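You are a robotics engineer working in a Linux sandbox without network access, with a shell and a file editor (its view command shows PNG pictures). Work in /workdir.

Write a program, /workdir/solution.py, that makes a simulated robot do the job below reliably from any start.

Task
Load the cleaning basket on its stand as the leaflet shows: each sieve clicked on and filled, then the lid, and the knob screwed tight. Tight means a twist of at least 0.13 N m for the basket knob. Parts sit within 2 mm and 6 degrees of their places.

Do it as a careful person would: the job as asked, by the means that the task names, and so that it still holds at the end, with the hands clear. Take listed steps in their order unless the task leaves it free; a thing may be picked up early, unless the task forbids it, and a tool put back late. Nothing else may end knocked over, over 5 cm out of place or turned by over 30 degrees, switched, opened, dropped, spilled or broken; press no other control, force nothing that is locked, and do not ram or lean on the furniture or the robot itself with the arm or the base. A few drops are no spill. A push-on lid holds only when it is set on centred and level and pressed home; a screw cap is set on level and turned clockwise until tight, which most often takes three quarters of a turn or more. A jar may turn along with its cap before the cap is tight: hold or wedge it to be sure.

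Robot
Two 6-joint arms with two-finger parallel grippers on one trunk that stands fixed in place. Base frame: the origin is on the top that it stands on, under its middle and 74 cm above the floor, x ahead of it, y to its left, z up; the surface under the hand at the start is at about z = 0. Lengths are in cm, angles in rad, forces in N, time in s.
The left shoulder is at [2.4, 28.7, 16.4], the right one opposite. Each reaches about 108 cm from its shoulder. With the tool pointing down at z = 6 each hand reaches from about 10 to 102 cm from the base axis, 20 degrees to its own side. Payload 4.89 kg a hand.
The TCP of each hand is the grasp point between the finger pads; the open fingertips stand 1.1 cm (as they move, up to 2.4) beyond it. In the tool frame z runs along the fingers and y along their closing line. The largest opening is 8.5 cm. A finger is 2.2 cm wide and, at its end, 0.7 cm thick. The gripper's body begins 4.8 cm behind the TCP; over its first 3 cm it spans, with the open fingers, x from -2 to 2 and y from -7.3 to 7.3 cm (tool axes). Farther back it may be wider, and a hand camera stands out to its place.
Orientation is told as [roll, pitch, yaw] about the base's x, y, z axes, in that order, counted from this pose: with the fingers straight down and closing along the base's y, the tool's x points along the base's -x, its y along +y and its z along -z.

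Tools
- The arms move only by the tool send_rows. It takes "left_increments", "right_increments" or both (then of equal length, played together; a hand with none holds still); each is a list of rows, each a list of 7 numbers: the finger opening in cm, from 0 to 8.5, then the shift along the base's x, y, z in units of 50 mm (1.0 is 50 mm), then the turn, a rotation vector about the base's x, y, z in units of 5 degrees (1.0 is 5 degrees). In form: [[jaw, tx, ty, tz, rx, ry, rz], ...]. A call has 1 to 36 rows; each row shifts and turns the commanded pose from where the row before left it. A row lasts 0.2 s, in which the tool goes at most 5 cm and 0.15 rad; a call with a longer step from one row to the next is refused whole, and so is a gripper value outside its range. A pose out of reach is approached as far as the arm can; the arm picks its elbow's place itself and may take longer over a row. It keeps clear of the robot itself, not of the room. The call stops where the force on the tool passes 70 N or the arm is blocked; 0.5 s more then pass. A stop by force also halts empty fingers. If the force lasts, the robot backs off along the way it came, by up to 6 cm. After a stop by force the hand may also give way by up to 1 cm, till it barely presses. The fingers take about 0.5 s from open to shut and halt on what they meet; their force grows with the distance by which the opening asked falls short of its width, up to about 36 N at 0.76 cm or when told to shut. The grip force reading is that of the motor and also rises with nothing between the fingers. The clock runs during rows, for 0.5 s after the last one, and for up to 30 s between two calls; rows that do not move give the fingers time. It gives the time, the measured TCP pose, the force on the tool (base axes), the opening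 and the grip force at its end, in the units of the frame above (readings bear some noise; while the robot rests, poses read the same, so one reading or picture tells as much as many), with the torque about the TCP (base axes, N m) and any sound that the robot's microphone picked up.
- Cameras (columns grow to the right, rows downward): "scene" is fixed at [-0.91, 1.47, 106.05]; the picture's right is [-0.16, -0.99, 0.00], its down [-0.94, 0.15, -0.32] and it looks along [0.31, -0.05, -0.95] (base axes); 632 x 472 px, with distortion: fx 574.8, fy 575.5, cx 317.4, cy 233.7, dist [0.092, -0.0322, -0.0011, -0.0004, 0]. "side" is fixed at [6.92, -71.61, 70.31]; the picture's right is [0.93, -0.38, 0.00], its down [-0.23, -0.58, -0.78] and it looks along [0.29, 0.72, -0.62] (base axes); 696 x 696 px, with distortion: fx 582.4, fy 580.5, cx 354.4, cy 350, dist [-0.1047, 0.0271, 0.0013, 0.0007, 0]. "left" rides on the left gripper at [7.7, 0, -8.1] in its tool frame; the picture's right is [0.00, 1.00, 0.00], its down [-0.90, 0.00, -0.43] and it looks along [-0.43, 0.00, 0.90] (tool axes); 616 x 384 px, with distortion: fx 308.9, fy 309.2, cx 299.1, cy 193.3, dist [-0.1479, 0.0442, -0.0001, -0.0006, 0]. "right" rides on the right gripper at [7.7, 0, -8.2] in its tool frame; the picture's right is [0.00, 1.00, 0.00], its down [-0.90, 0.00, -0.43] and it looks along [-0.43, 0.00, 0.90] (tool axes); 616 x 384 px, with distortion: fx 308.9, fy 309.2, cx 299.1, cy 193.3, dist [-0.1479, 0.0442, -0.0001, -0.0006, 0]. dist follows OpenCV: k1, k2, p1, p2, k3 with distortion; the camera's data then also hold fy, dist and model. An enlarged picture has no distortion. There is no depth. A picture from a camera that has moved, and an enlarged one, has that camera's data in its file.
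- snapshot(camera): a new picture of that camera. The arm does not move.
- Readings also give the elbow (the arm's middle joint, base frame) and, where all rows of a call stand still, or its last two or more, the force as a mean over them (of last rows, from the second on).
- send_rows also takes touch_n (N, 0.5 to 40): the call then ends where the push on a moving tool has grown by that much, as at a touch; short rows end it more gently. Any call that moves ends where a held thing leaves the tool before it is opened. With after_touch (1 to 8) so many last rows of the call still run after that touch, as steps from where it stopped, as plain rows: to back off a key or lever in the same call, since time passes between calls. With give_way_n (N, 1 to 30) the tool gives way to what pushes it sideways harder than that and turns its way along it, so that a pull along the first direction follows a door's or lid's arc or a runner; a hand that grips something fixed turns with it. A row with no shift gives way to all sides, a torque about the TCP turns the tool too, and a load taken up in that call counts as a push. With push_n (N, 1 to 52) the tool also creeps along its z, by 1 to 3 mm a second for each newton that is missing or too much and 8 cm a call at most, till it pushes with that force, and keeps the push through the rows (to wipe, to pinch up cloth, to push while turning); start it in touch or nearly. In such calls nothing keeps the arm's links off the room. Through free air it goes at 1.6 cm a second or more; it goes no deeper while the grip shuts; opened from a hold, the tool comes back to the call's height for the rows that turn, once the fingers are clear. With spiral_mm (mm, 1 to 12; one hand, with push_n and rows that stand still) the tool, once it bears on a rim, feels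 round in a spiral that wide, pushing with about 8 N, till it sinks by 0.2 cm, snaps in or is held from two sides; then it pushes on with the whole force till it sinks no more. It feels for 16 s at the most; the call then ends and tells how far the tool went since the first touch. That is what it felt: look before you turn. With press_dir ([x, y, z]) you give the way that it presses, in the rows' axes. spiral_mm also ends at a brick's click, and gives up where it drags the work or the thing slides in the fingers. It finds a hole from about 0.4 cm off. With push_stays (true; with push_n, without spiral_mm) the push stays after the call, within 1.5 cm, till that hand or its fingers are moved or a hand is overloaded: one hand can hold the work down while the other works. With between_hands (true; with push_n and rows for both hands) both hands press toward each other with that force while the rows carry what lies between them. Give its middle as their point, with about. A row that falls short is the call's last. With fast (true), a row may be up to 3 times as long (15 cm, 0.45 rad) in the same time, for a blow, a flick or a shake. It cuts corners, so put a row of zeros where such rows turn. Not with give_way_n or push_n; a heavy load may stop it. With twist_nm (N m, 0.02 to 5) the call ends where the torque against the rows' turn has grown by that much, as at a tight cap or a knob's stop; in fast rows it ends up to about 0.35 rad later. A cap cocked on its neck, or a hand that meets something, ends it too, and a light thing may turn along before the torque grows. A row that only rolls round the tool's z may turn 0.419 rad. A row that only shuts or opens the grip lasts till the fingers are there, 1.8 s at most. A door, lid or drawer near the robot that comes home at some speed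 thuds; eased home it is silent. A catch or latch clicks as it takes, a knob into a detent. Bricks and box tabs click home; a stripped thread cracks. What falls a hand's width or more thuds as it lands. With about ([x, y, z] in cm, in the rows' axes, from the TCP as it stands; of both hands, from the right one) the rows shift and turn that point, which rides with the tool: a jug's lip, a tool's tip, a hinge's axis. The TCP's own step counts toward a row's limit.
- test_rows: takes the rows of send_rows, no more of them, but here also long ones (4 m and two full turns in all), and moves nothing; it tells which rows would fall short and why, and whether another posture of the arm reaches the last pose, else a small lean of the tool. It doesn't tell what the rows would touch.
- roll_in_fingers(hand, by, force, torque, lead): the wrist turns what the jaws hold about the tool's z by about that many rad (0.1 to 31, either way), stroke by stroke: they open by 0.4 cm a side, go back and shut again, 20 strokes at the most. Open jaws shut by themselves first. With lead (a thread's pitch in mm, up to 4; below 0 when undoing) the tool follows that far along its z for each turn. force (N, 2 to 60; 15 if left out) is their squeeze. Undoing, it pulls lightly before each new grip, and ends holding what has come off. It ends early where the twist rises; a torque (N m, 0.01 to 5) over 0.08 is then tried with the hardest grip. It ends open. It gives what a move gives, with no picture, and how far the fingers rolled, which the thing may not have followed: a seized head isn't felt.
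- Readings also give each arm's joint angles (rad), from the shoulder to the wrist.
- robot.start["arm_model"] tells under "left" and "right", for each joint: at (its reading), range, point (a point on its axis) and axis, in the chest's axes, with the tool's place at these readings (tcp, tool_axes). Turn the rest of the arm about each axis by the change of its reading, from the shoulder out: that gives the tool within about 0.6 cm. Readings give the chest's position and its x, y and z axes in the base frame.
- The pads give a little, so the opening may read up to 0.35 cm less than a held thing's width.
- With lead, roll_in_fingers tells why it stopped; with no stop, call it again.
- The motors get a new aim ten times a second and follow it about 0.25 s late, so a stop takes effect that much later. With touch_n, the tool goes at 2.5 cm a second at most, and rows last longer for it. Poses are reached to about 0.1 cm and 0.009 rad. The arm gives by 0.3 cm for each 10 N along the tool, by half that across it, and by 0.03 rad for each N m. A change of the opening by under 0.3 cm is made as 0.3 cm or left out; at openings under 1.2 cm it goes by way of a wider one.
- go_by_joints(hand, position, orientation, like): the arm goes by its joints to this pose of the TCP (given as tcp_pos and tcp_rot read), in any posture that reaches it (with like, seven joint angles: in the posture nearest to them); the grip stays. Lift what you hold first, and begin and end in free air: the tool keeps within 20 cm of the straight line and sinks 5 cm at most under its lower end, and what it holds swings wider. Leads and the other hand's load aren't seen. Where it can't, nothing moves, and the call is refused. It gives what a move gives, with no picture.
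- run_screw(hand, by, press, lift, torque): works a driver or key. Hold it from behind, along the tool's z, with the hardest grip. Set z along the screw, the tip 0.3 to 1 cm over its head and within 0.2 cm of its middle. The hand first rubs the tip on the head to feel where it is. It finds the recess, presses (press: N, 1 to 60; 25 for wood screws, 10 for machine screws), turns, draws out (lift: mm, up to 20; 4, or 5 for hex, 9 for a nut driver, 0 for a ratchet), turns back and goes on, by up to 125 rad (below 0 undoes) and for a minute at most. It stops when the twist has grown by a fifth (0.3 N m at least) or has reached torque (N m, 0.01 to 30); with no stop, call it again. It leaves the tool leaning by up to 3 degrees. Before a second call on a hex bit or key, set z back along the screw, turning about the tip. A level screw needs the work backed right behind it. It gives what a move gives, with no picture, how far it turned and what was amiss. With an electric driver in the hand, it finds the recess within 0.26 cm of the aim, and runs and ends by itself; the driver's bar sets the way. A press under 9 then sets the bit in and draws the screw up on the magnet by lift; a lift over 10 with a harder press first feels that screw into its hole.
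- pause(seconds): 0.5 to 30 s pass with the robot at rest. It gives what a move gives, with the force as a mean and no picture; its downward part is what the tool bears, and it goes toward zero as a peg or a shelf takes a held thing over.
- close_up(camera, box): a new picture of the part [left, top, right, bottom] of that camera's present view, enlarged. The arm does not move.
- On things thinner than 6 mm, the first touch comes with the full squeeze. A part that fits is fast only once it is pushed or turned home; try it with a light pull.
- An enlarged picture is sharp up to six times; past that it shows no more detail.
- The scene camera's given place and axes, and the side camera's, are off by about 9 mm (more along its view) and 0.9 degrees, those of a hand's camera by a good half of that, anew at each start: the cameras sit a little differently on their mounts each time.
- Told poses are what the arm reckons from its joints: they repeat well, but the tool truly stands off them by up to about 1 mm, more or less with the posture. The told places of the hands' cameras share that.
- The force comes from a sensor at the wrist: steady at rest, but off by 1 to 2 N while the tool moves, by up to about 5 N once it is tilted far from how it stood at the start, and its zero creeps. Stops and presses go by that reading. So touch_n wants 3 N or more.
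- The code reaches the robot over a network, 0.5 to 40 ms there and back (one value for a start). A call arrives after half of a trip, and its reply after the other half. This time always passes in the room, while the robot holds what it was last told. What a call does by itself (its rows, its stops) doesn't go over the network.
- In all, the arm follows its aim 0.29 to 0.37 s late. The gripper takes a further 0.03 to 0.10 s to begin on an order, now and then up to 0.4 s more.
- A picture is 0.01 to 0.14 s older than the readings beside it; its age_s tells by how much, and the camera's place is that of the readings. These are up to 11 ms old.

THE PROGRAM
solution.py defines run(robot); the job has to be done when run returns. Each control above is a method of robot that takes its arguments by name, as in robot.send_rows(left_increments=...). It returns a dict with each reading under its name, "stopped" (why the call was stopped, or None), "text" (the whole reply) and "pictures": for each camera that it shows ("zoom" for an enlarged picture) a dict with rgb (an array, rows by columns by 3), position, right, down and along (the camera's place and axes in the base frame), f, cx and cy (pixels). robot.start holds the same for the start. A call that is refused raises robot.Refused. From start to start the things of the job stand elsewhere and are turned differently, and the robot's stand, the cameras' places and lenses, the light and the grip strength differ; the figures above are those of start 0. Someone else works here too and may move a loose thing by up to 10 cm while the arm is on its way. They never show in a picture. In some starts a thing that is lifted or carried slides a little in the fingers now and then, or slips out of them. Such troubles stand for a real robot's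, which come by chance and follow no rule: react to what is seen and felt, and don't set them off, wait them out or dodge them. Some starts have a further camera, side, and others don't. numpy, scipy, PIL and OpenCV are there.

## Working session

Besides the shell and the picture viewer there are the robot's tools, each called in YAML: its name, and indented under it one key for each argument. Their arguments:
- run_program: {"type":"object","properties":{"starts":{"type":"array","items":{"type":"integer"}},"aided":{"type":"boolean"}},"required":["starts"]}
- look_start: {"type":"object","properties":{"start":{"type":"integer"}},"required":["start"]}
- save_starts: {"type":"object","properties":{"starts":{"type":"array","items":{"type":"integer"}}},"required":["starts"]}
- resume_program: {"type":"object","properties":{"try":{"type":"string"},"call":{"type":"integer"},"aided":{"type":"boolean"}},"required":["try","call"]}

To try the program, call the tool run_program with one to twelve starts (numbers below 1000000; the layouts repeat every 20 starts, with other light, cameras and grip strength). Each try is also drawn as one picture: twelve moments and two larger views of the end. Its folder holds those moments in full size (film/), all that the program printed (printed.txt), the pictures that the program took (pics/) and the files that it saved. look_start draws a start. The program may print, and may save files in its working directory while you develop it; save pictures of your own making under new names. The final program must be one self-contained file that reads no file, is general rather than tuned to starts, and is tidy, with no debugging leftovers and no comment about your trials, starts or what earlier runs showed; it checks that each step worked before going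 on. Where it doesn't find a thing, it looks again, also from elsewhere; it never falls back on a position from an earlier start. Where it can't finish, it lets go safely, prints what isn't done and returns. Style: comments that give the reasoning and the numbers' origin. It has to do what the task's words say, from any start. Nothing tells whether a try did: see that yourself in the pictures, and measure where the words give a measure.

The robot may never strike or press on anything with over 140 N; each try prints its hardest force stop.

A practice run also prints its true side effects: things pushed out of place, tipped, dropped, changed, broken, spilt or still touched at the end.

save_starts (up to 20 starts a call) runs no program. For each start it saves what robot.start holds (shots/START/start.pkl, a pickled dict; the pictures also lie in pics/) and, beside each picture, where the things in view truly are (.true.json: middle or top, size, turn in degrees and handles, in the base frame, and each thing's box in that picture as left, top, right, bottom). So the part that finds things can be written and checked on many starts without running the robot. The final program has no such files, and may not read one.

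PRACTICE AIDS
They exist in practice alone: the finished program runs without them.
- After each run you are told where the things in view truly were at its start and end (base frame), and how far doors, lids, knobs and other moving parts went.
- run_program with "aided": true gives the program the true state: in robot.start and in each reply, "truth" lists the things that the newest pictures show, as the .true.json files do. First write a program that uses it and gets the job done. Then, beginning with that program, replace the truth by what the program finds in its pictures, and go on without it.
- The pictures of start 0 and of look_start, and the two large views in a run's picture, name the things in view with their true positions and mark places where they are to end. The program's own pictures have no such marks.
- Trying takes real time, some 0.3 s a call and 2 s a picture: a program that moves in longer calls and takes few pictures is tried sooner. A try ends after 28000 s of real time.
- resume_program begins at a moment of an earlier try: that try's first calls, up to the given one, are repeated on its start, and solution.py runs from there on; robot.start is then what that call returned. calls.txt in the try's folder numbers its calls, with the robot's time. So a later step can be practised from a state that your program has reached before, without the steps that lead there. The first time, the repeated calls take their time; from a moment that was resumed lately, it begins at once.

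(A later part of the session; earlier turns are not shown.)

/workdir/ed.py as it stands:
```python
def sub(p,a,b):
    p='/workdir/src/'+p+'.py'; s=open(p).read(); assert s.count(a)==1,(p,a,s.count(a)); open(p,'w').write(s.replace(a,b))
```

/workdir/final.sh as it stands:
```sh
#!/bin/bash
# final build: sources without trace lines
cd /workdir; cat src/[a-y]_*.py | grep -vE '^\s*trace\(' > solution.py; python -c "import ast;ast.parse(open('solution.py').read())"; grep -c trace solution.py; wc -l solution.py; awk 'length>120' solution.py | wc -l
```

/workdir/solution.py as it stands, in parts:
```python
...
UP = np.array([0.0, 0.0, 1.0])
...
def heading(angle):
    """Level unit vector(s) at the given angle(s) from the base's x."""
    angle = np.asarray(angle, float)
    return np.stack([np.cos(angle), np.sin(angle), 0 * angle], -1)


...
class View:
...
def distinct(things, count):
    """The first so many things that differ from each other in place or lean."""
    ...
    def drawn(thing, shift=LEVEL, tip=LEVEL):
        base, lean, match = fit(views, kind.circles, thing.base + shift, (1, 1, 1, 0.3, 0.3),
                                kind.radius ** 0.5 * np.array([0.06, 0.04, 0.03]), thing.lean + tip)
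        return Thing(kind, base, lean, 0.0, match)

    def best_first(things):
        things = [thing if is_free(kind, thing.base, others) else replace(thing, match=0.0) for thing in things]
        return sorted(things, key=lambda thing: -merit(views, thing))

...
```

```bash
cd /workdir && cat src/f_hand.py src/g_bench.py src/h_grip.py
```

```text
# ---------------------------------------------------------------------- arms

class Setback(Exception):
    """A step went wrong in a way that a fresh attempt may put right."""


class Rig:
    """The robot, its latest readings and what it has heard."""

    def __init__(self, robot):
        self.robot = robot
        self.readings = dict(robot.start)
        self.heard = ''

    def call(self, name, **arguments):
        reply = getattr(self.robot, name)(**arguments)
        self.readings.update(reply)
        self.heard += f" {reply.get('heard') or ''}"
        return reply

    @property
    def clicked(self):
        """Whether a sieve was heard to snap on, and not to pop off since."""
        return self.heard.rfind('snap') > self.heard.rfind('pop')


def told_pose(picture):
    """A camera's place and axes as told with its picture."""
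    u, _, vt = np.linalg.svd(np.array([picture['right'], picture['down'], picture['along']], float))
    return np.array(picture['position'], float), u @ vt


class Hand:
    """One arm with its gripper and its camera."""

    STEP, TWIST = 4.5, 0.14  # per row; the robot allows 5 cm and 0.15 rad
    CRUISE = 17.0            # at this height the tips pass over the full basket, even leaning

    def __init__(self, rig, side):
        self.rig, self.side = rig, side
        self.sign = 1 if side == 'left' else -1
        self.jaw = 8.5
        self.plain = rig.robot.start['pictures'][side]
        origin, axes = told_pose(self.plain)
        self.eye = (origin - self.pos) @ self.axes  # the camera in the tool frame
        self.eye_axes = axes @ self.axes
        self.stand = None  # each arm has its own small errors, so its own reckoning of it

    def read(self, name):
        return np.array(self.rig.readings[f'{self.side}_{name}'], float)

    @property
    def pos(self):
        return self.read('tcp_pos')

    @property
    def axes(self):
        return Rotation.from_euler('xyz', self.read('tcp_rot')).as_matrix() @ tool_axes(0)

    @property
    def pose(self):
        lean = lean_of(-self.axes[:, 2])
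        back = turn(-lean) @ self.axes[:, 0]
        middle = self.easy_yaw(self.pos)
        return Pose(self.pos, middle + wrap(np.arctan2(-back[1], -back[0]) - middle), lean)

    @property
    def width(self):
        return float(self.read('grip_width'))

    def easy_yaw(self, place):
        """The yaw at which the wrist is mid-range: the bearing from the shoulder."""
        return float(np.arctan2(place[1] - 28.7 * self.sign, max(place[0] - 2.4, 3.0)))

    def row(self, shift=LEVEL, twist=LEVEL):
        return [float(self.jaw), *(float(value) / 5 for value in shift),
                *(float(np.degrees(value)) / 5 for value in twist)]

    def rows(self, poses, step=STEP, twist=TWIST):
        """Rows that lead from the measured pose through the given ones."""
        rows = []
        for start, end in zip([self.pose, *poses], poses):
            leg = end.place - start.place
            first, last = np.r_[start.yaw, start.lean], np.r_[end.yaw, end.lean]
            count = int(np.ceil(max(np.linalg.norm(leg) / step, np.linalg.norm(last - first) / twist)))
            frames = [tool_axes(angles[0], angles[1:]) for angles in np.linspace(first, last, count + 1)]
            rows += [self.row(leg / count, Rotation.from_matrix(b @ a.T).as_rotvec())
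                     for a, b in zip(frames, frames[1:])]
        return rows

    def send(self, rows, **options):
        for first in range(0, len(rows), 36):
            reply = self.rig.call('send_rows', **{f'{self.side}_increments': rows[first:first + 36]},
                                  **options)
            if reply['stopped']:
                break
        return reply

    def reaches(self, poses):
        """Whether the arm can follow these poses; nothing moves."""
        reply = self.rig.robot.test_rows(**{f'{self.side}_increments': self.rows(poses, 30.0, 0.8)})
        return f'{self.side} hand would fall short' not in reply

    def go(self, *poses, step=STEP):
        """Move through free air, and come to rest so that a picture is sharp."""
        stopped = self.send(self.rows(poses, step) + [self.row()])['stopped']
        if np.linalg.norm(self.read('contact_force')) > 12:  # far more than the sensor errs by
            raise Setback(f'the {self.side} hand is touching something')
        if not stopped and 0.3 < np.linalg.norm(self.pos - poses[-1].place) < 2.5:
            # Rows count from the commanded pose, which a push leaves deeper than the real one.
            stopped = self.send(self.rows(poses[-1:]) + [self.row()])['stopped']
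        if stopped or np.linalg.norm(self.pos - poses[-1].place) > 0.6:
            raise Setback(f"the {self.side} hand did not arrive ({stopped or 'out of reach'})")

    def gate(self, height):
        """A place in the open at which the arm can turn its hand any way."""
        return np.array([28.0, 10.0 * self.sign, height])

    def route(self, goal):
        """Poses that take the empty hand over everything to a goal.  A leaning hand
        comes and goes along its fingers, as near its shoulder the arm has no other way."""
        here, there = self.pose.clear(self.CRUISE), goal.clear(self.CRUISE)
        if apart(here.place, there.place) < 8 and not (here.leaning or goal.leaning):
            return [here, there, goal]
        gate = self.gate(min(here.place[2], there.place[2]))
        return [here, *([here.at(gate)] if here.leaning else []), goal.at(gate), there, goal]

    def travel(self, goal):
        self.go(*self.route(goal))

    def withdraw(self):
        """Get the empty hand up and clear from wherever it is."""
        force = self.read('contact_force')
        if np.linalg.norm(force) > 8:  # first give way to what it presses on
            self.send([self.row(2 * force / np.linalg.norm(force)), self.row()])
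        self.send(self.rows([self.pose.clear(self.CRUISE)]) + [self.row()])
        if self.pos[2] < self.CRUISE - 1:
            self.feel(self.pose.at(self.gate(self.CRUISE + 5)), 2.0, 10)

    def settle(self, goal):
        """Work off the millimetre by which a move misses its goal."""
        for _ in range(3):
            miss = goal.place - self.pos
            if np.abs(miss).max() < 0.05:  # the joints stick by about this much
                break
            self.send([self.row(0.7 * miss)])

    def feel(self, goal, step, force):
        """Move to a goal but stop at a touch; tells by how much it fell short."""
        stopped = self.send(self.rows([goal], step) + [self.row()], touch_n=force)['stopped']
        short = float(np.linalg.norm(goal.place - self.pos))
        return short if stopped or short > 0.3 else 0.0

    def grip(self, opening):
        self.jaw = opening
        self.send([self.row()] * 2)

    def view(self, picture):
        return View(picture, self.pos + self.axes @ self.eye, self.eye_axes @ self.axes.T,
                    (self.pos, self.axes, self.width))

    def look(self, place=None, half=None):
        """A view from this hand's camera, enlarged to `half` about a place if given."""
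        if place is not None:
            lens = self.view(self.plain)
            middle, reach = lens.project(place), half * lens.scale(place)
            low = np.clip(middle - reach, 0, lens.size - 8)
            high = np.clip(middle + reach, low + 8, lens.size)
            if np.max((high - low) / lens.size) < 0.9:
                box = [int(value) for value in (*low, *high)]
                return self.view(self.rig.call('close_up', camera=self.side, box=box)['pictures']['zoom'])
        return self.view(self.rig.call('snapshot', camera=self.side)['pictures'][self.side])

    def calibrate(self, guess):
        """Find how the camera really sits on the hand, and where the stand is.

        The stand is fixed, so it must come out at one place from every pose.
        Turning the hand brings out the camera's offset, and changing the height
        and the side its tilt.  Returns the bearing of the stand's screws."""
        sights = []
        self.travel(Pose(guess + 20 * UP))
        for offset, yaw in (((0, 0, 20), 0), ((3, 7, 14), 0), ((3, -7, 14), 0),
                            ((0, 0, 9), -1.2), ((0, 0, 9), 1.2), ((0, 0, 9), 0)):
            self.go(Pose(guess + offset, yaw))
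            view = self.look(guess + UP, 6.5 if sights else 8.0)
            stand = measure([view], STAND, guess, 2.0 if sights else 3.5, 1.8, tilt=0.02)
            if stand.match > 0.5:
                sights.append((self.pos, self.axes, view.axes @ (stand.base - view.origin)))
                guess = at_height(stand.base, 0) if len(sights) == 1 else guess
            elif not sights:
                break
        if len(sights) < 5:
            raise Setback(f'the {self.side} camera did not make out the stand')

        def misses(x):
            axes = turn(x[3:6]) @ self.eye_axes
            off = [tcp + tool @ (self.eye + x[:3] + local @ axes) - at_height(x[6:], 0)
                   for tcp, tool, local in sights]
            # A sight is good to 0.03 cm; a mount is off by about 0.7 cm and 0.01 rad.
            return np.r_[np.concatenate(off) / 0.03, x[:3] / 0.7, x[3:6] / 0.01]

        x = least_squares(misses, np.r_[np.zeros(6), guess[:2]], loss='soft_l1').x
        trace('calibrated', self.side, x, np.abs(misses(x)[:-6].reshape(-1, 3)).max(0) * 0.03)
        self.eye, self.eye_axes = self.eye + x[:3], turn(x[3:6]) @ self.eye_axes
        stand = measure([self.look(guess + UP, 6.5)], STAND, at_height(x[6:], 0), 0.5, 0.2)
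        if stand.match < 0.5 or apart(stand.base, x[6:]) > 0.15:
            raise Setback(f'the {self.side} camera did not agree with itself')
        self.stand = at_height(x[6:], 0)
        return stand.bearing


# --------------------------------------------------------------------- bench

class Bench:
    """What is known of the table: its loose parts, its bare ground, and the basket."""

    CELL = 0.4
    # The stretch of table that the two arms can work on.
    GRID = np.stack([*np.meshgrid(np.arange(3, 59, CELL), np.arange(-50, 50, CELL), indexing='ij'),
                     np.zeros((140, 250))], -1)

    def __init__(self):
        self.loose = []
        self.basket = []   # the stand, then all that is on it
        self.posts = []    # of the board, from which a part was taken
        self.unclear = []  # places where something showed that was no level part
        self.bare = np.zeros(self.GRID.shape[:2], bool)

    @property
    def stand(self):
        return self.basket[0].base

    @property
    def top(self):
        return max(thing.base[2] + thing.kind.height for thing in self.basket)

    @property
    def discs(self):
        return [thing for thing in self.basket if thing.kind in DISCS]

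    def holds(self, place):
        """Whether a place is in or over the basket."""
        return apart(place, self.stand) < RED.radius and place[2] > 2

    def within(self, place):
        """Whether a hand may go over a place: the leaflet leans from 21 cm behind the stand."""
        return place[0] < self.stand[0] + 20 and abs(place[1] - self.stand[1]) < 45

    def lacks(self, kind):
        """Whether a part of this kind is neither in the basket nor known to lie somewhere."""
        return sum(thing.kind is kind for thing in self.loose + self.basket) < (3 if kind in THREEFOLD else 1)

    def under(self, thing, margin):
        """The cells that a thing covers."""
        return np.linalg.norm((self.GRID - thing.base)[..., :2], axis=-1) < thing.kind.radius + margin

    def note(self, thing):
        """Take in a part that was seen; it replaces what was thought to lie there."""
        self.loose = [known for known in self.loose if apart(known.base, thing.base) > 1.5
                      or abs(known.base[2] - thing.base[2]) > 0.4 and known.kind is not thing.kind] + [thing]

    def forget(self, thing):
        self.loose = [known for known in self.loose if known is not thing]

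    def look(self, hand, place=None, half=None):
        """A hand's view, with what the basket hides of the table marked as unseen."""
        view = hand.look(place, half)
        if place is None or not self.holds(place):
            view.screens = [disc.base + rise * UP for disc in self.discs for rise in (0, disc.kind.circles[0][1])]
        return view

    def survey(self, hand):
        """Note the level parts and the bare ground that a hand sees from where it is."""
        wide = self.look(hand)
        flat = wide.sample(wide.project(self.GRID), cv2.GaussianBlur(wide.img, (0, 0), 0.8))
        # The table's own mottling stays under 17 levels from cell to cell.
        smooth = cv2.morphologyEx(flat, cv2.MORPH_GRADIENT, np.ones((3, 3))).max(-1) < 17
        self.bare = np.where(wide.sees(self.GRID), smooth, self.bare)
        middle = at_height(hand.pos + [8, 0, 0], 0)
        # Small parts lie on the table or on the posts of a board, 1.6 cm up.
        for kinds, height, depth in ((DISCS, 0.3, 0.5), (SMALL, 0.9, 1.1)):
            spots = sorted((found for kind in kinds if kind is not YELLOW
                            for found in detect([wide], kind.circles, middle + height * UP, 30, 0.15, 0.24)),
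                           key=lambda found: -found[0])
            for thing in [thing for thing in self.loose if thing.kind in kinds and thing.tilt < 0.1]:
                in_view = wide.sees(square(thing.base, 1, thing.kind.radius)).all()
                if in_view and not any(apart(spot, thing.base) < 1.2 for _, spot in spots):
                    self.forget(thing)
            done = [thing.base for thing in self.loose]
            for score, spot in spots:
                if not self.within(spot - [3, 0, 0]) or any(apart(spot, place) < 1.6 for place in done) or any(
                        apart(spot, thing.base) < 5.4 for thing in self.loose + self.basket
                        if thing.kind.radius > 4):
                    continue
                view = self.look(hand, spot + UP, kinds[0].radius + 1.3)
                thing = recognise(view, kinds, spot, 1.2, depth)
                done.append(spot)
                # A level part shows two thirds of its edges or more, a tilted one about a third.
                if is_clear([view], thing, 0.6) and apart(thing.base, self.stand) > 5:
                    self.note(thing)
                    done.append(thing.base)
                elif thing.match > 0.25 and self.within(spot) and all(apart(spot, place) > 4 for place in self.unclear):
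                    self.unclear.append(at_height(spot, 0))
        trace('survey', hand.side, [(t.kind.name, t.base.round(1).tolist()) for t in self.loose], len(self.unclear))

    def free_spots(self, thing):
        """Places on the table with room for a part and the fingers, nearest first."""
        bare = self.bare.copy()
        for other in self.loose + self.basket:
            bare &= ~self.under(other, 0.5)
        room = distance_transform_edt(np.pad(bare, 1))[1:-1, 1:-1] * self.CELL
        spots = self.GRID[::4, ::4][room[::4, ::4] > max(thing.kind.radius + 0.8, 3.6)]
        # The hand needs 13 cm from the basket's axis, whichever way it is turned.
        return sorted((spot for spot in spots if apart(spot, self.stand) > 13.5 and self.within(spot + [4, 0, 0])),
                      key=lambda spot: apart(spot, thing.base))

    def obstacles(self, but):
        """All that is known but one part, as upright cylinders: x, y, radius, top."""
        found = [(2.0, 0.0, 6.0, 100.0)]  # the robot's own trunk, with the bracket on its front
        for thing in self.loose + self.basket + self.posts:
            (x, y, z), kind = thing.base, thing.kind
            if thing is but:
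                continue
            if kind.pegs:
                found.append((x, y, 0.84, z + kind.height))
                found += [(x + dx, y + dy, 0.4, z + 2.1) for dx, dy, _ in 5.3 * heading(np.arange(48) * np.pi / 24)]
                found += [(x + dx, y + dy, kind.pegs[0], z + kind.pegs[1])
                          for dx, dy, _ in SEAT_RADIUS * heading(thing.bearing + THIRD * np.arange(3))]
            elif kind in (STAND, LID):
                found += [(x, y, kind.radius, z + (1.0 if kind is STAND else 0.3)), (x, y, 1.3, z + kind.height)]
            else:
                found.append((x, y, kind.radius, z + kind.height + kind.radius * np.sin(thing.tilt)))
        return np.array(found)


def clearance(pose, opening, obstacles):
    """The least gap between the hand at a pose and the obstacles."""
    half, reach = opening / 2, tip_reach(opening)
    # The hand as balls in the tool frame: tips, fingers, links, body, camera.
    balls = np.array([(x, side * y, z, radius) for side in (1, -1) for x, y, z, radius in (
        (0.7, half + 0.35, reach - 0.4, 0.42), (-0.7, half + 0.35, reach - 0.4, 0.42),
        (0, half + 0.35, reach - 0.4, 0.42), (0, half + 0.7, 0.1, 1.0), (0, half + 1.7, -2.2, 1.8),
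        (0, 4.8, -6.3, 2.4), (0, 0, -8.5, 3.9), (0, 0, -13, 4.2), (8.3, 0, -10, 3.2))])
    middles = pose.place + balls[:, :3] @ pose.axes.T
    aside = np.linalg.norm(middles[:, None, :2] - obstacles[:, :2], axis=-1) - obstacles[:, 2]
    over = middles[:, None, 2] - obstacles[:, 3]
    return float((np.hypot(np.maximum(aside, 0), np.maximum(over, 0)) - balls[:, 3:]).min())


# --------------------------------------------------------------------- grips

class Grip(NamedTuple):
    """One way to take a part."""
    yaw: float
    pitch: float  # lean against the part's axis, about the closing line, the camera's side up
    width: float
    leeway: float = 0.25  # by which the shut fingers may miss that width

    @property
    def opening(self):
        return self.width + 0.95

    def pose(self, thing):
        """The tool's pose for this grip."""
        pose = Pose(LEVEL, self.yaw, thing.tipped + self.pitch * heading(self.yaw + np.pi / 2))
        # A leaning pad holds near its low corner, which then reaches little deeper.
        reach = tip_reach(self.width)
        tips = pose.axes @ [-0.7 * np.sign(self.pitch), 0, reach]
        place = thing.base + turn(thing.tipped) @ UP * thing.kind.tips - tips
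        lowest = min((pose.axes @ [x, y, reach])[2] for x in (-1.1, 1.1) for y in (-self.width / 2, self.width / 2))
        return pose.at(place).above(0.04 - lowest)  # tips that shut on the table would jam

    def serves(self, kind):
        """Whether the part can go straight into the basket in this grip."""
        return self.pitch == 0 and self.width == kind.width

    def bother(self, thing):
        """What speaks against this grip: the need for a second one, an uncertain hold,
        and a finger at the low edge of a tilted part, where the ground stops it."""
        return (abs(self.pitch) + 3 * (not self.serves(thing.kind)) + 4 * self.leeway
                + 8 * abs(thing.tipped @ heading(self.yaw)))


def grips_for(thing):
    """All the grips that suit a part.  Near its own shoulder an arm can only reach
    the table with the tool leaning, and only at some yaws."""
    kind, yaws = thing.kind, np.arange(-2.4, 2.5, 0.2)
    ways = [(yaw, kind.width) for yaw in yaws]
    if kind is CASE:
        # Between its lugs the pads fit on its 3.2 cm ring within 0.35 rad of square.
        # At any other yaw they meet the lugs' corners and turn it as they shut.
        ways = [(thing.bearing + half_turns * np.pi + off, width) for half_turns in range(-3, 2)
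                for off, width in ((np.pi / 2, kind.width), (0, 3.2), (-0.25, 3.2), (0.25, 3.2))]
        ways += [(yaw, 4.05, 1.0) for yaw in yaws]
    grips = []
    for yaw, *hold in [way for way in ways if abs(way[0]) < 2.5]:
        upright = -thing.tipped @ heading(yaw + np.pi / 2)
        pitches = [0, 0.25, 0.45, 0.6, 0.8] + ([upright / 2, upright] if abs(upright) > 0.2 else [])
        grips += [Grip(yaw, pitch, *hold) for pitch in pitches if abs(pitch - upright) < 0.85]
    return grips


def bring(hand, thing, place, yaw, bearing=None):
    """The pose near a yaw that has the held part level at a place, and at a bearing
    if one is given; and the part as it will then be."""
    pose = hand.pose
    spin = yaw - pose.yaw
    if bearing is not None:
        spin += wrap(bearing - thing.bearing - spin, 2 * np.pi / thing.kind.folds)
    change = turn(spin * UP) @ turn(-thing.lean if thing.tilt > 0.04 else LEVEL)
    lean = lean_of(change @ -hand.axes[:, 2])
    return (Pose(place + change @ (pose.place - thing.base), pose.yaw + spin,
                 lean if np.linalg.norm(lean) > 0.02 else LEVEL),
            Thing(thing.kind, place, LEVEL, thing.bearing + spin))


def lookouts(place, height, yaw, pitch=0.0):
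    """Two poses, 12 cm apart, from which the camera has a place in view clear of the fingers."""
    side = heading(yaw + np.pi / 2)
    middle = Pose(place + 2.5 * heading(yaw), yaw, pitch * side).clear(height)
    return [middle.at(middle.place + 6 * side), middle.at(middle.place - 6 * side)]
```

```bash
cd /workdir && cat src/i_work.py
```

```text
# ------------------------------------------------------------------ handling

class Seat(NamedTuple):
    """Where a part goes in the basket."""
    offset: np.ndarray     # of its underside from the foot of the stand
    entry: float           # height, over the seat, of the pin, peg or ring that takes it
    slack: float           # how far over the seat it may be let go
    bearing: float = None  # how it is turned there; None for a plain round part
    yaw: float = 0.0       # of the tool


class Unfinished(Exception):
    """A step failed in every attempt."""


class Worker:
    """Finds, takes, carries and sets down parts, with one hand at a time."""

    HOVER = 6.0  # the hand looks from this far back, where the camera has the part in full view
    LOW = 5.0    # a carried part passes over all that lies on the table at this height
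    ATTEMPTS = 12

    def __init__(self, robot):
        self.rig = Rig(robot)
        self.left, self.right = Hand(self.rig, 'left'), Hand(self.rig, 'right')
        self.bench = Bench()
        self.troubles = (Setback, robot.Refused)
        self.busy = [self.left, self.right]  # hands that are not parked
        self.held = None                     # the part in the fingers, as last known
        self.last = None                     # the part last sought or let go, as it then was
        self.attempt = 0                     # failed attempts at the present step so far

    # ---- keeping order

    def park(self, hand):
        hand.travel(Pose(np.array([36.0, 34.0 * hand.sign, 28.0])))
        self.busy.remove(hand)

    def use(self, hand):
        """One hand works at a time; the other waits at its side of the table."""
        for other in [other for other in self.busy if other is not hand]:
            self.park(other)
        self.busy = [hand]
        return hand

    def hands_for(self, place):
        """Both hands, the one on that side first."""
        return [self.left, self.right] if place[1] > self.bench.stand[1] / 2 else [self.right, self.left]

    def persist(self, what, step, *arguments):
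        """Repeat a step until it has worked."""
        for self.attempt in range(self.ATTEMPTS):
            try:
                trace('STEP', what, self.attempt)
                return step(*arguments)
            except self.troubles as trouble:
                print(f'{what}: {trouble}')
                trace('SETBACK', what, trouble)
                self.let_go()
        raise Unfinished(what)

    def let_go(self):
        """Put down what is still held, and lift the hand clear."""
        for hand in self.busy:
            try:
                if self.holds(hand):
                    self.set_aside(hand)
            except self.troubles as trouble:
                print(f'putting down the {self.held.kind.name}: {trouble}')
                if self.holds(hand):
                    hand.feel(hand.pose.at(hand.pos - self.held.base[2] * UP), 0.4, 5)
            self.last, self.held = self.held or self.last, None
            hand.grip(max(hand.jaw, min(hand.width + 0.6, 8.5)))
            hand.withdraw()

    # ---- looking

    def overview(self, hand, number):
        """Go to one of the places from which this hand's camera covers its side."""
        x, y, yaw = ((20, 20, 0), (30, 8, 0.5), (30, 32, 0), (22, 8, -0.5))[number % 4]
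        self.use(hand).jaw = 8.5
        hand.travel(Pose(np.array([x, y * hand.sign, 36.0]), yaw * hand.sign))

    def survey(self, hand, number=0):
        self.overview(hand, number)
        self.bench.survey(hand)

    def two_views(self, hand, poses, place, half):
        """Looks from both sides, which tell a part's height and lean as well as its place."""
        hand.jaw, views = 8.5, []
        for pose in poses:
            close_by = apart(hand.pos, place) < 7 and not hand.pose.leaning and not pose.leaning
            hand.go(*([pose] if views or close_by else hand.route(pose)))
            views.append(self.bench.look(hand, place + UP / 2, half))
        return views

    def rummage(self, kind, place):
        """Look for a part that fell near a place, however it lies."""
        hand = self.use(self.hands_for(place)[0])
        for yaw, pitch in (((0, 0.7, -0.7)[self.attempt % 3], 0), (-0.6 * hand.sign, 0.45), (-0.9 * hand.sign, 0.8)):
            poses = lookouts(place, hand.CRUISE, yaw, pitch)
            if hand.reaches(hand.route(poses[0]) + poses[1:]):
                views = self.two_views(hand, poses, place, kind.radius + 5.5)
                group = DISCS if kind in DISCS else SMALL
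                others = [thing for thing in self.bench.loose + self.bench.basket if thing.kind in group]
                thing = stray(views, kind, place, others)
                trace('stray', kind.name, thing.base, thing.lean, thing.match, merit(views, thing))
                # So wide a search always turns up something: on the board it matches by up to
                # 0.5, in the basket by less.  Rings are alike, so their colour has to agree too.
                least = 0.4 if self.bench.holds(thing.base) else 0.5
                if is_clear(views, thing, least) and (kind not in THREEFOLD or merit(views, thing) > least - 0.04):
                    self.bench.note(thing)
                return

    def searches(self, kind):
        """The looks that may turn up a part of this kind, the likeliest first."""
        bench = self.bench
        lost = self.last.base if self.last and self.last.kind is kind else None
        floor = [(self.rummage, kind, disc.base) for disc in bench.discs[-1:]]
        hands = self.hands_for(bench.stand if lost is None else lost)
        if lost is not None and apart(lost, bench.stand) < RED.radius + kind.radius:
            yield from floor
        yield self.survey, hands[0], 0
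        if lost is not None:
            yield self.rummage, kind, at_height(lost, 0)
        for number in range(1, 8):
            yield self.survey, hands[number % 2], number // 2
        yield from floor
        bench.unclear.sort(key=lambda place: apart(place, bench.stand if lost is None else lost))
        for place in bench.unclear[:12]:
            yield self.rummage, kind, place

    def find(self, kind):
        """A loose part of this kind.  All of them are tracked down first, as one that
        fell may be lying in the way."""
        for search, *arguments in self.searches(kind):
            if not self.bench.lacks(kind):
                break
            try:
                search(*arguments)
            except self.troubles as trouble:
                print(f'looking for a {kind.name}: {trouble}')
                self.let_go()
        things = [thing for thing in self.bench.loose if thing.kind is kind]
        if not things:
            raise Setback(f'no {kind.name} is to be seen')
        # One that lies on something else comes first; one that gave trouble may wait.
        things = [thing for thing in things if thing.base[2] > 2] or things
        things.sort(key=lambda thing: apart(thing.base, self.bench.stand))
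        return things[self.attempt // 2 % len(things)]

    # ---- taking

    def plan(self, thing):
        """The hand and the grip with which to take a part."""
        # With no yaw the camera is on the robot's side, away from the leaflet;
        # after a failure other yaws give other sights and footholds.
        wish, weight = ((0, 0.3), (0, 0.3), (1.2, 1.0), (-1.2, 1.0))[self.attempt % 4]
        obstacles, costs = self.bench.obstacles(thing), []
        for grip in grips_for(thing):
            gap = clearance(grip.pose(thing), grip.opening, obstacles)
            # The hand's model errs on the large side, and the last of the way is felt,
            # so where nothing else has helped a tighter place is tried.
            if gap > -0.3 - 0.1 * self.attempt:
                costs.append((weight * abs(grip.yaw - wish) + 2 * max(0, 1 - gap) - 20 * min(gap, 0)
                              + grip.bother(thing), grip))
        for margin in (1.0, 0.3):  # of reach, so that a closer look can't spoil the grip
            for hand in self.hands_for(thing.base):
                self.use(hand)
                for cost, grip in sorted(costs):
                    pose, hand.jaw = grip.pose(thing), grip.opening
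                    beyond = pose.at(pose.back(-margin).place - [margin / 2, 0, 0])
                    if hand.reaches(hand.route(pose.back(self.HOVER)) + [pose, beyond]):
                        trace('plan', hand.side, np.array(grip), thing.base, thing.lean, 'gap', clearance(pose, grip.opening, obstacles), cost)
                        return hand, grip
        self.bench.forget(thing)
        raise Setback(f'no grip reaches the {thing.kind.name}')

    def take(self, thing):
        """Grip a loose part; returns the hand and its grip."""
        kind, bench, self.last = thing.kind, self.bench, thing
        hand, grip = self.plan(thing)
        hand.travel(grip.pose(thing).back(self.HOVER))
        # It may have been moved while the arm was on its way.
        bench.forget(thing)
        view = bench.look(hand, thing.base + UP / 2, kind.radius + 1.8)
        seen = measure([view], kind, thing.base, 1.0, 0.5, thing.tipped, 0.15)
        trace('seen', kind.name, seen.base, seen.lean, seen.bearing, seen.match)
        if not is_clear([view], seen, 0.42):
            raise Setback(f'the {kind.name} is not where it was')
        bench.note(seen)
        spin = wrap(seen.bearing - thing.bearing, np.pi) if kind is CASE and grip.leeway < 1 else 0
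        grip = grip._replace(yaw=grip.yaw + spin)
        pose = grip.pose(seen)
        if (abs(spin) > 0.3 or np.linalg.norm(seen.lean - thing.lean) > 0.25
                or not hand.reaches([pose.back(4.0), pose.back(-0.2)])):
            raise Setback(f'the {kind.name} needs another grip')
        hand.go(pose.back(4.0))
        short = hand.feel(pose.back(0.5), 0.45, 5)
        short = short + 0.5 if short else hand.feel(pose, 0.12, 5)
        bench.forget(seen)
        if short > 0.35:
            raise Setback(f'the fingers met something above the {kind.name}')
        # The tips swing down as they shut, so they rise off whatever they have touched.
        hand.settle(pose.back(short + tip_reach(grip.width) - tip_reach(grip.opening) if short else 0))
        view = bench.look(hand, seen.base + UP / 2, kind.radius + 0.8)
        last = measure([view], kind, seen.base, 0.6, 0.2, seen.tipped)
        trace('last', last.base - seen.base, last.lean, last.match, 'short', short)
        if last.match < 0.33 or apart(last.base, seen.base) > 0.35:
            raise Setback(f'the {kind.name} is not between the fingers')
        hand.grip(0)
        if abs(hand.width - grip.width) > grip.leeway:
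            raise Setback(f'the fingers closed to {hand.width:.1f} cm on the {kind.name}')
        if seen.base[2] < 0.4:
            bench.bare |= bench.under(seen, 1.2)
        elif kind in THREEFOLD and abs(seen.base[2] - POST_HEIGHT) < 0.3 and seen.tilt < 0.1:
            bench.posts.append(Thing(POSTS[0], at_height(seen.base, POST_HEIGHT)))
        self.held = seen
        return hand, grip

    def fetch(self, kind):
        """Get a part into a grip that serves, moving it into the open first if need be."""
        thing = self.find(kind)
        for _ in range(2):
            hand, grip = self.take(thing)
            if grip.serves(kind):
                return hand
            thing = self.set_aside(hand)
        raise Setback(f'no good grip on the {kind.name}')

    # ---- carrying

    def holds(self, hand):
        return self.held is not None and hand.width > self.held.kind.width / 2

    def shift(self, hand, places, yaw=None, bearing=None):
        """Carry the held part through places.  It is levelled and turned on the
        last leg if a yaw is given."""
        poses = [hand.pose.at(hand.pos + place - self.held.base) for place in places]
        moved = replace(self.held, base=places[-1])
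        if yaw is not None:
            poses[-1], moved = bring(hand, self.held, places[-1], yaw, bearing)
        before = hand.pos
        try:
            hand.go(*poses, step=3.0)
        except Setback:
            self.held = replace(self.held, base=self.held.base + hand.pos - before)
            raise
        self.held = moved

    def lift_off(self, hand):
        """Places through which the held part gets clear of what is round it."""
        bench, base, radius = self.bench, self.held.base, self.held.kind.radius
        droop = radius * np.sin(self.held.tilt)
        if bench.holds(base):
            return [at_height(base, max(bench.top + 0.8 + droop, base[2]))]
        way = [base + 0.6 * UP]
        distance, needed = apart(base, bench.stand), RED.radius + radius + 0.5
        if bench.discs and distance < needed:  # out from under the basket first
            way.append(at_height(bench.stand + (base - bench.stand) * needed / distance, way[0][2]))
        return way + [hand.pose.at(way[-1]).clear(self.LOW + droop).place]

    def way(self, start, goal):
        """Places on from a start to above a goal: low, and high only near the basket."""
        wide = RED.radius + max(self.held.kind.radius + 2.5, 6.0)  # room for the part and the fingers
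        near = [place for place in np.linspace(start, goal, 40) if apart(place, self.bench.stand) < wide]
        high = max(self.bench.top + 0.8 + self.held.kind.radius * np.sin(self.held.tilt), start[2])
        if not near:
            return [at_height(goal, start[2])]
        return [at_height(near[0], start[2]), at_height(near[0], high), at_height(goal, high)]

    def in_fingers(self, hand):
        """Measure the held part anew, as it may have slid; tells whether it showed well."""
        kind, guess = self.held.kind, self.held
        if not self.holds(hand):
            raise Setback(f'the {kind.name} slipped out')
        view = hand.look(guess.base + UP / 2, kind.radius + 1.3)
        seen = measure([view], kind, guess.base, 0.9, 0.7, guess.tipped, 0.2)
        trace('in_fingers', kind.name, seen.base - guess.base, seen.lean, wrap(seen.bearing - guess.bearing, 2 * np.pi / kind.folds), seen.match, hand.width)
        if kind is CASE and abs(hand.width - kind.width) < 0.2:
            seen.bearing = hand.pose.yaw + np.pi / 2  # the pads hold its lugs truer than a picture tells
        self.held = seen if seen.match > 0.35 else guess
        return seen.match > 0.35

    def lower(self, hand, place, seat):
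        """Let the held part down onto a place, feeling the way; tells whether it got there."""
        start, held = bring(hand, self.held, place + (seat.entry + 0.3) * UP, hand.pose.yaw, seat.bearing)
        if not hand.feel(start, 0.4, 5):
            hand.settle(start)
            # It is pressed 0.1 cm past its seat, which the arm's give takes up.
            hand.feel(start.at(start.place - (seat.entry + 0.4) * UP), 0.12, 6)
        self.held = replace(held, base=held.base + hand.pos - start.place)
        trace('lowered', self.held.kind.name, self.held.base - place, hand.read('contact_force'))
        if not self.holds(hand):
            raise Setback(f'the {held.kind.name} slipped out')
        return self.held.base[2] - place[2] < seat.slack

    def release(self, hand):
        """Open only a little, so as not to touch what is round it, and draw back."""
        self.last, self.held = self.held, None
        hand.grip(hand.width + 0.5)
        hand.go(hand.pose.back(self.HOVER))

    def set_aside(self, hand):
        """Put the held part on a free spot of the table where an upright hand can take it."""
        self.shift(hand, self.lift_off(hand))
        self.in_fingers(hand)
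        obstacles, yaw, tried = self.bench.obstacles(None), hand.pose.yaw, []
        for spot in self.bench.free_spots(self.held):
            if any(apart(spot, place) < 3 for place in tried):
                continue
            tried.append(spot)
            way = self.way(self.held.base, spot)
            there, thing = bring(hand, self.held, spot, yaw)
            upright = Pose(spot + [-1.0, 0, 1.7])
            if clearance(there, hand.width + 1, obstacles) < 0.3 or not hand.reaches(
                    [there.at(there.place + way[-1] - spot), there.back(-0.7), there.back(self.HOVER),
                     upright.back(self.HOVER), upright]):
                continue
            trace('spot', spot)
            self.shift(hand, way, yaw)
            if self.lower(hand, spot, Seat(LEVEL, 0.6, 0.8)):
                self.release(hand)
                self.bench.note(thing)
                return thing
            self.shift(hand, way[-1:])
        raise Setback('no free spot on the table')

    def put(self, hand, seat):
        """Carry the held part to the basket and lower it onto its seat."""
        kind, place = self.held.kind, hand.stand + seat.offset
        way = self.lift_off(hand)
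        way += self.way(way[-1], place)
        self.shift(hand, way, seat.yaw, seat.bearing)
        for _ in range(3):
            if not self.in_fingers(hand):
                raise Setback(f'the {kind.name} does not sit as it should in the fingers')
            if self.lower(hand, place, seat):
                return
            self.shift(hand, way[-1:])
        raise Setback(f'the {kind.name} would not go onto its seat')
```

```bash
cd /workdir && cat src/j_job.py; cat dev.py dev_drop.py dp.py; awk 'length>120' solution.py
```

```text
# ----------------------------------------------------------------------- job

class Job(Worker):
    """The leaflet's steps."""

    def __init__(self, robot):
        super().__init__(robot)
        self.tight = False

    def find_stand(self, hand):
        if self.bench.basket:
            self.use(hand).calibrate(self.bench.stand)
            return
        self.overview(hand, self.attempt)
        spots = detect([hand.look()], STAND.circles, np.array([28.0, 0, 0]), 24, 0.15, 0.2)
        if not spots:
            raise Setback('no stand in sight')
        # Where the best match has failed twice, the next best gets its turn.
        bearing = hand.calibrate(spots[self.attempt // 2 % len(spots)][1])
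        self.bench.basket.append(Thing(STAND, hand.stand, LEVEL, bearing))

    def make_room(self):
        """Move parts off from where the basket will leave no room for a hand.  This only
        eases later steps, so it is given up at the third failure."""
        for thing in list(self.bench.loose if self.attempt < 3 else []):
            if not thing.kind.pegs and apart(thing.base, self.bench.stand) < 11.5:
                self.set_aside(self.take(thing)[0])

    def inspect(self, kind, seat):
        """The part as it lies at its seat, or None if it isn't there."""
        hand = self.busy[0]
        place = hand.stand + seat.offset
        views = self.two_views(hand, lookouts(place, place[2] + 9, seat.yaw), place, kind.radius + 1.5)
        thing = measure(views, kind, place + 0.2 * UP, 0.5, 0.4, tilt=0.2)
        trace('inspect', kind.name, thing.base - place, thing.lean, thing.match, off_colour(views[0], thing), seat.bearing is not None and np.degrees(wrap(thing.bearing - seat.bearing, 2 * np.pi / kind.folds)))
        # The rim of the sieve below gives a missing lid a match of about 0.4.
        return thing if is_clear(views, thing, 0.55 if kind in DISCS else 0.35) else None

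    def seated(self, kind, seat):
        """Whether the part sits within the task's 2 mm and 6 degrees.  Its height and turn
        are measured less truly than that, but a part that is not down is off by far more."""
        thing = self.inspect(kind, seat)
        if thing is None:
            return False
        self.bench.note(thing)
        turned = 0 if seat.bearing is None else wrap(thing.bearing - seat.bearing, 2 * np.pi / kind.folds)
        off = thing.base - self.busy[0].stand - seat.offset
        if np.hypot(*off[:2]) > 0.2 or abs(off[2]) > 0.27 or thing.tilt > 0.09 or abs(turned) > 0.12:
            return False
        self.bench.forget(thing)
        self.bench.basket.append(thing)
        return True

    def vacant(self, kind, seats):
        """Those of the seats that a fresh look shows to lack their part."""
        self.bench.basket = [thing for thing in self.bench.basket if thing.kind is not kind]
        return [seat for seat in seats if not self.seated(kind, seat)]

    def load(self, kind, *seats):
        """Get a part of this kind onto each of the seats."""
        for seat in self.vacant(kind, seats) if self.attempt else seats:
            hand = self.fetch(kind)
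            self.put(hand, seat)
            self.release(hand)
            if not self.seated(kind, seat):
                raise Setback('it is not on its seat')
        # A part that fell, or the hand that fetched it out, may have jolted the others.
        if self.attempt and len(seats) > 1 and self.vacant(kind, seats):
            raise Setback('one was jolted off its seat')

    def mount(self, sieve, seat):
        """Set a sieve on, and press it home with the fingers on its hub either side of its pin."""
        self.load(sieve, seat)
        hand = self.busy[0]
        if not self.rig.clicked:
            shoulder = Pose(hand.stand + seat.offset + (2.45 + tip_reach(1.25)) * UP, hand.pose.yaw)
            hand.jaw = 2.6
            hand.go(shoulder.back(2.2))
            hand.grip(1.25)
            hand.go(shoulder.back(0.3))
            hand.settle(shoulder.back(0.3))
            hand.feel(shoulder.back(-0.4), 0.1, 4)
            push = min(35 + 3 * self.attempt, 50)  # push fits take up to 30 N
            hand.send([hand.row()] * 10, push_n=push)
            # That bends the fingers in round the pin, so before they rise they are
            # relieved (the arm gives 0.03 cm a newton) and opened.
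            hand.send([hand.row(0.03 * push * UP), hand.row()])
            hand.grip(2.6)
            hand.go(shoulder.back(4.0))
        if self.vacant(sieve, [seat]):
            raise Setback('it is not on its seat')
        if not self.rig.clicked:
            raise Setback('no click was heard')

    def screw(self, hand):
        """Turn the knob down its stud, stroke by stroke, until it is tight."""
        pitch, step, firm, zeros = 0.095, 0.4, 0, []
        middle = hand.easy_yaw(hand.stand)
        # The pads hold the knurl at this height all the way down the thread.
        around = Pose(hand.stand + 12.75 * UP, hand.pose.yaw)
        for _ in range(14):  # it needs about six turns, and a stroke makes three quarters of one
            hand.grip(KNOB.width + 0.8)
            hand.go(around._replace(yaw=hand.pose.yaw))
            zeros.append(hand.read('wrist_torque')[2])
            hand.send([hand.row(twist=0.4 * UP)] * int((middle + 2.7 - hand.pose.yaw) / 0.4) + [hand.row()])
            hand.settle(around)
            zeros.append(hand.read('wrist_torque')[2])
            hand.grip(0)
            if abs(hand.width - KNOB.width) > 0.25:
                raise Setback('the knob is not on its stud')
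            # The stud is part of the top sieve, and under a lasting twist the sieves creep
            # round on their pins.  So each step is quick, and the twist is read after it.
            while hand.pose.yaw - step > middle - 2.7:
                hand.send([hand.row(-pitch * step / (2 * np.pi) * UP, -step * UP)])
                twist = hand.read('wrist_torque')[2] - np.median(zeros)
                trace('twist', twist, float(np.median(zeros)), step)
                # 0.13 N m is asked for, and a reading is good to 0.015.
                firm += twist > 0.144
                if twist > 0.164 or firm == 2:
                    self.tight = True
                    return
                # On the lid the twist grows by 0.3 N m a radian.
                step = float(np.clip((0.19 - twist) / 0.3, 0.15, 0.4))
        raise Setback('the knob does not get tight')

    def close(self, start, home):
        """Start the knob on its stud, unless it is there already, and screw it down."""
        hand = self.busy[0]
        if not self.tight:
            knob = self.inspect(KNOB, home) if self.attempt else None
            if knob and apart(knob.base, hand.stand) < 0.25 and knob.tilt < 0.15:
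                hand.go(Pose(hand.stand + 18.0 * UP))
            else:
                hand = self.fetch(KNOB)
                self.put(hand, start)
                # Half a turn under a light push makes the thread take.
                hand.send([hand.row()] * 3, push_n=4)
                self.last, self.held = self.held, None
                count = int((hand.pose.yaw - hand.easy_yaw(hand.stand) + 2.7) / 0.4)
                hand.send([hand.row(-0.006 * UP, -0.4 * UP)] * count + [hand.row()])
            self.screw(hand)
            self.release(hand)
        if not self.seated(KNOB, home):
            raise Setback('it is not down on the lid')

    def work(self):
        for hand in (self.left, self.right):
            self.persist('finding the stand', self.find_stand, hand)
            self.persist('looking round', self.survey, hand)
        screws = self.bench.basket[0].bearing
        # Each sieve, its part, and the height, entry and slack of that part's seats.
        layers = ((RED, CASE, 0.25, 1.15, 0.5), (YELLOW, BEZEL, 0.25, 0.95, 0.68), (BLUE, COVER, 0.3, 0.4, 0.7))
        for level, (sieve, part, floor, entry, slack) in enumerate(layers):
            self.persist('making room', self.make_room)
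            # The stand is 2.2 cm high and a sieve adds 2.3.  The seats line up with the stand's
            # screws, but for the 0.012 rad by which the knob's twist will turn each joint back.
            seat = Seat((2.2 + 2.3 * level) * UP, 0.85, 0.45, screws + 0.012 * (level + 1))
            self.rig.heard = ''
            self.persist(f'clicking on the {sieve.name}', self.mount, sieve, seat)
            # The fingers have room only along the wall, and that is how a case's lugs go too.
            seats = [Seat(seat.offset + SEAT_RADIUS * heading(angle) + floor * UP, entry, slack,
                          angle + np.pi / 2 if part.marks else None, wrap(angle, np.pi))
                     for angle in self.bench.basket[-1].bearing + THIRD * np.arange(3)]
            self.persist(f'putting in the {part.name}s', self.load, part, *seats)
        self.persist('setting on the lid', self.load, LID, Seat(9.1 * UP, 2.1, 0.5))
        self.persist('screwing on the knob', self.close, Seat(10.7 * UP, 0.5, 0.25), Seat(10.2 * UP, 0.0, 0.0))


def run(robot):
    job = Job(robot)
    try:
        job.work()
        print('The basket is loaded and its knob is tight.')
    except Unfinished as step:
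        print(f'Not done: {step}, and the steps after it.')
    for hand in list(job.busy):
        try:
            job.park(hand)
        except job.troubles as trouble:
            print(f'The {hand.side} hand is not parked: {trouble}')


# ---- development hooks (not part of the final program)
import pickle, time, sys
_LOG=open('log.txt','w'); _N=[0]; _RIG=[None]
np.set_printoptions(precision=3,suppress=True,linewidth=200)
def trace(*a):
    t=_RIG[0].readings.get('t') if _RIG[0] else 0
    _LOG.write(f'{t:6.1f} '+' '.join(f'{x:.3f}' if isinstance(x,float) else str(x) for x in a)+'\n'); _LOG.flush()
_call=Rig.call
def _c(self,name,**k):
    _RIG[0]=self; r=_call(self,name,**k)
    if name=='send_rows':
        for s in('left','right'):
            if s+'_increments' in k:
                extra=[l[:170] for l in r['text'].split('\n') if l and not l.startswith(('left_','right_','chest','t:','left joints','right joints'))]
                trace('   .',s[0],len(k[s+'_increments']),{a:b for a,b in k.items() if 'incr' not in a} or '',r[s+'_tcp_pos'],r[s+'_tcp_rot'],'F',r[s+'_contact_force'],'Tz',r[s+'_wrist_torque'][2],'w',r[s+'_grip_width'],r[s+'_grip_force'],extra or '')
    return r
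Rig.call=_c
_vinit=View.__init__
def _v(self,picture,origin,axes,tool=None):
    _vinit(self,picture,origin,axes,tool); self.n=None
    if _RIG[0] is not None and any(picture is p for p in _RIG[0].readings.get('pictures',{}).values()) and picture is not getattr(_v,'last',None) and not any(picture is p for p in _RIG[0].robot.start['pictures'].values()):
        _v.last=picture; _N[0]+=1; self.n=_N[0]; f=sys._getframe(1); names=[]
        while f and len(names)<5: names.append(f.f_code.co_name); f=f.f_back
        names=[n for n in names if n not in('view','look','<listcomp>','<genexpr>')][:1]
        d={k:v for k,v in picture.items() if k!='rgb'}; d['jpg']=cv2.imencode('.jpg',picture['rgb'][...,::-1],[1,96,cv2.IMWRITE_JPEG_SAMPLING_FACTOR,cv2.IMWRITE_JPEG_SAMPLING_FACTOR_444])[1]
        pickle.dump(dict(pic=d,origin=origin,axes=axes,tool=tool,truth=_RIG[0].readings.get('truth'),tag=names[0],note=getattr(trace,'note',''),t=_RIG[0].readings.get('t')),open(f'v{_N[0]:03d}.pkl','wb'))
        trace('   view',_N[0],names[0])
View.__init__=_v

# ---- development only: drop parts on purpose
_rng=[None]
_shift=Worker.shift
def _s(self,hand,places,yaw=None,bearing=None):
    if _rng[0] is None: _rng[0]=np.random.default_rng(int(self.rig.robot.start['pictures']['scene']['rgb'].sum())%100000)
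    name=self.held.kind.name
    if yaw is None or apart(places[-1],self.bench.stand)>5 or DROP.get(name,0)<=0 or apart(self.held.base,self.bench.stand)<3: return _shift(self,hand,places,yaw,bearing)
    DROP[name]-=1
    poses=[hand.pose.at(hand.pos+place-self.held.base) for place in places]
    poses[-1],moved=bring(hand,self.held,places[-1],yaw,bearing)
    rows=hand.rows(poses,3.0)+[hand.row()]*2; i=int(_rng[0].integers(2,len(rows)-2))
    for r in rows[i:]: r[0]=min(hand.width+2.0,8.5)
    before=hand.pos; hand.send(rows[:i+2]); hand.grip(0)
    self.held=replace(self.held,base=self.held.base+hand.pos-before)
    trace('DROPPED',name,i,len(rows),self.held.base)
    raise Setback('dropped on purpose')
Worker.shift=_s
def _truth(self,kind):
    trace('   truth',[(t['centre'],t.get('tilt',0)) for t in self.rig.readings.get('truth') or [] if 'centre' in t and (kind.name.split()[0] if 'sieve' in kind.name else kind.name.split()[-1]) in t['name']])
_rum=Worker.rummage
def _r(self,kind,place):
    trace.note=(kind.name,place.tolist(),[(t.kind.name,t.base.tolist()) for t in self.bench.loose+self.bench.basket],[(d.kind.name,d.base.tolist()) for d in self.bench.discs])
    trace('RUMMAGE',kind.name,place)
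    try: _rum(self,kind,place)
    finally: trace.note=''
    _truth(self,kind)
Worker.rummage=_r
_find=Worker.find
def _f(self,kind):
    try: thing=_find(self,kind); trace('found',kind.name,thing.base,thing.lean,thing.match); _truth(self,kind); return thing
    except Setback: raise Unfinished('lost '+kind.name)
Worker.find=_f
Worker.ATTEMPTS=8
if SKIP:
    _load=Job.load
    Job.load=lambda self,kind,*seats: None if kind in THREEFOLD else _load(self,kind,*seats)
    def _stop(self,hand): hand.grip(3.5); self.release(hand); raise Unfinished('enough')
    Job.screw=_stop
DROP={'red sieve':2,'yellow sieve':2,'blue sieve':2,'gauze lid':2,'basket knob':2}; SKIP=True
        things = best_first(things[:3] + [drawn(thing, rise * UP, 0.12 * heading(angle)) for thing in distinct(things, 2)
```

```bash
cd /workdir && cat ed.py && python - <<'E'
from ed import sub
sub('e_find', """        things = best_first(things[:3] + [drawn(thing, rise * UP, 0.12 * heading(angle)) for thing in distinct(things, 2)
                                          for angle in np.arange(4) * np.pi / 2 for rise in (-0.15, 0.15)])
""", """        shaken = [drawn(thing, rise * UP, 0.12 * heading(angle)) for thing in distinct(things, 2)
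                  for angle in np.arange(4) * np.pi / 2 for rise in (-0.15, 0.15)]
        things = best_first(things[:3] + shaken)
""")
sub('e_find', """        off = bases - other.base
        over = 1.5 if other.kind is kind else 0.8 * other.kind.circles[0][1]
""", """        off, rim = bases - other.base, other.kind.circles[0][1]
        over = 1.5 if other.kind is kind else max(0.8 * rim, rim - 0.15)
""")
E
./final.sh; python -m pyflakes solution.py; grep -n -iE "trial|start [0-9]|run [0-9]|earlier|debug" solution.py; cp solution.py final_a.py
```

```text
def sub(p,a,b):
    p='/workdir/src/'+p+'.py'; s=open(p).read(); assert s.count(a)==1,(p,a,s.count(a)); open(p,'w').write(s.replace(a,b))
0
1470 solution.py
0
python3.13: No module named pyflakes
```

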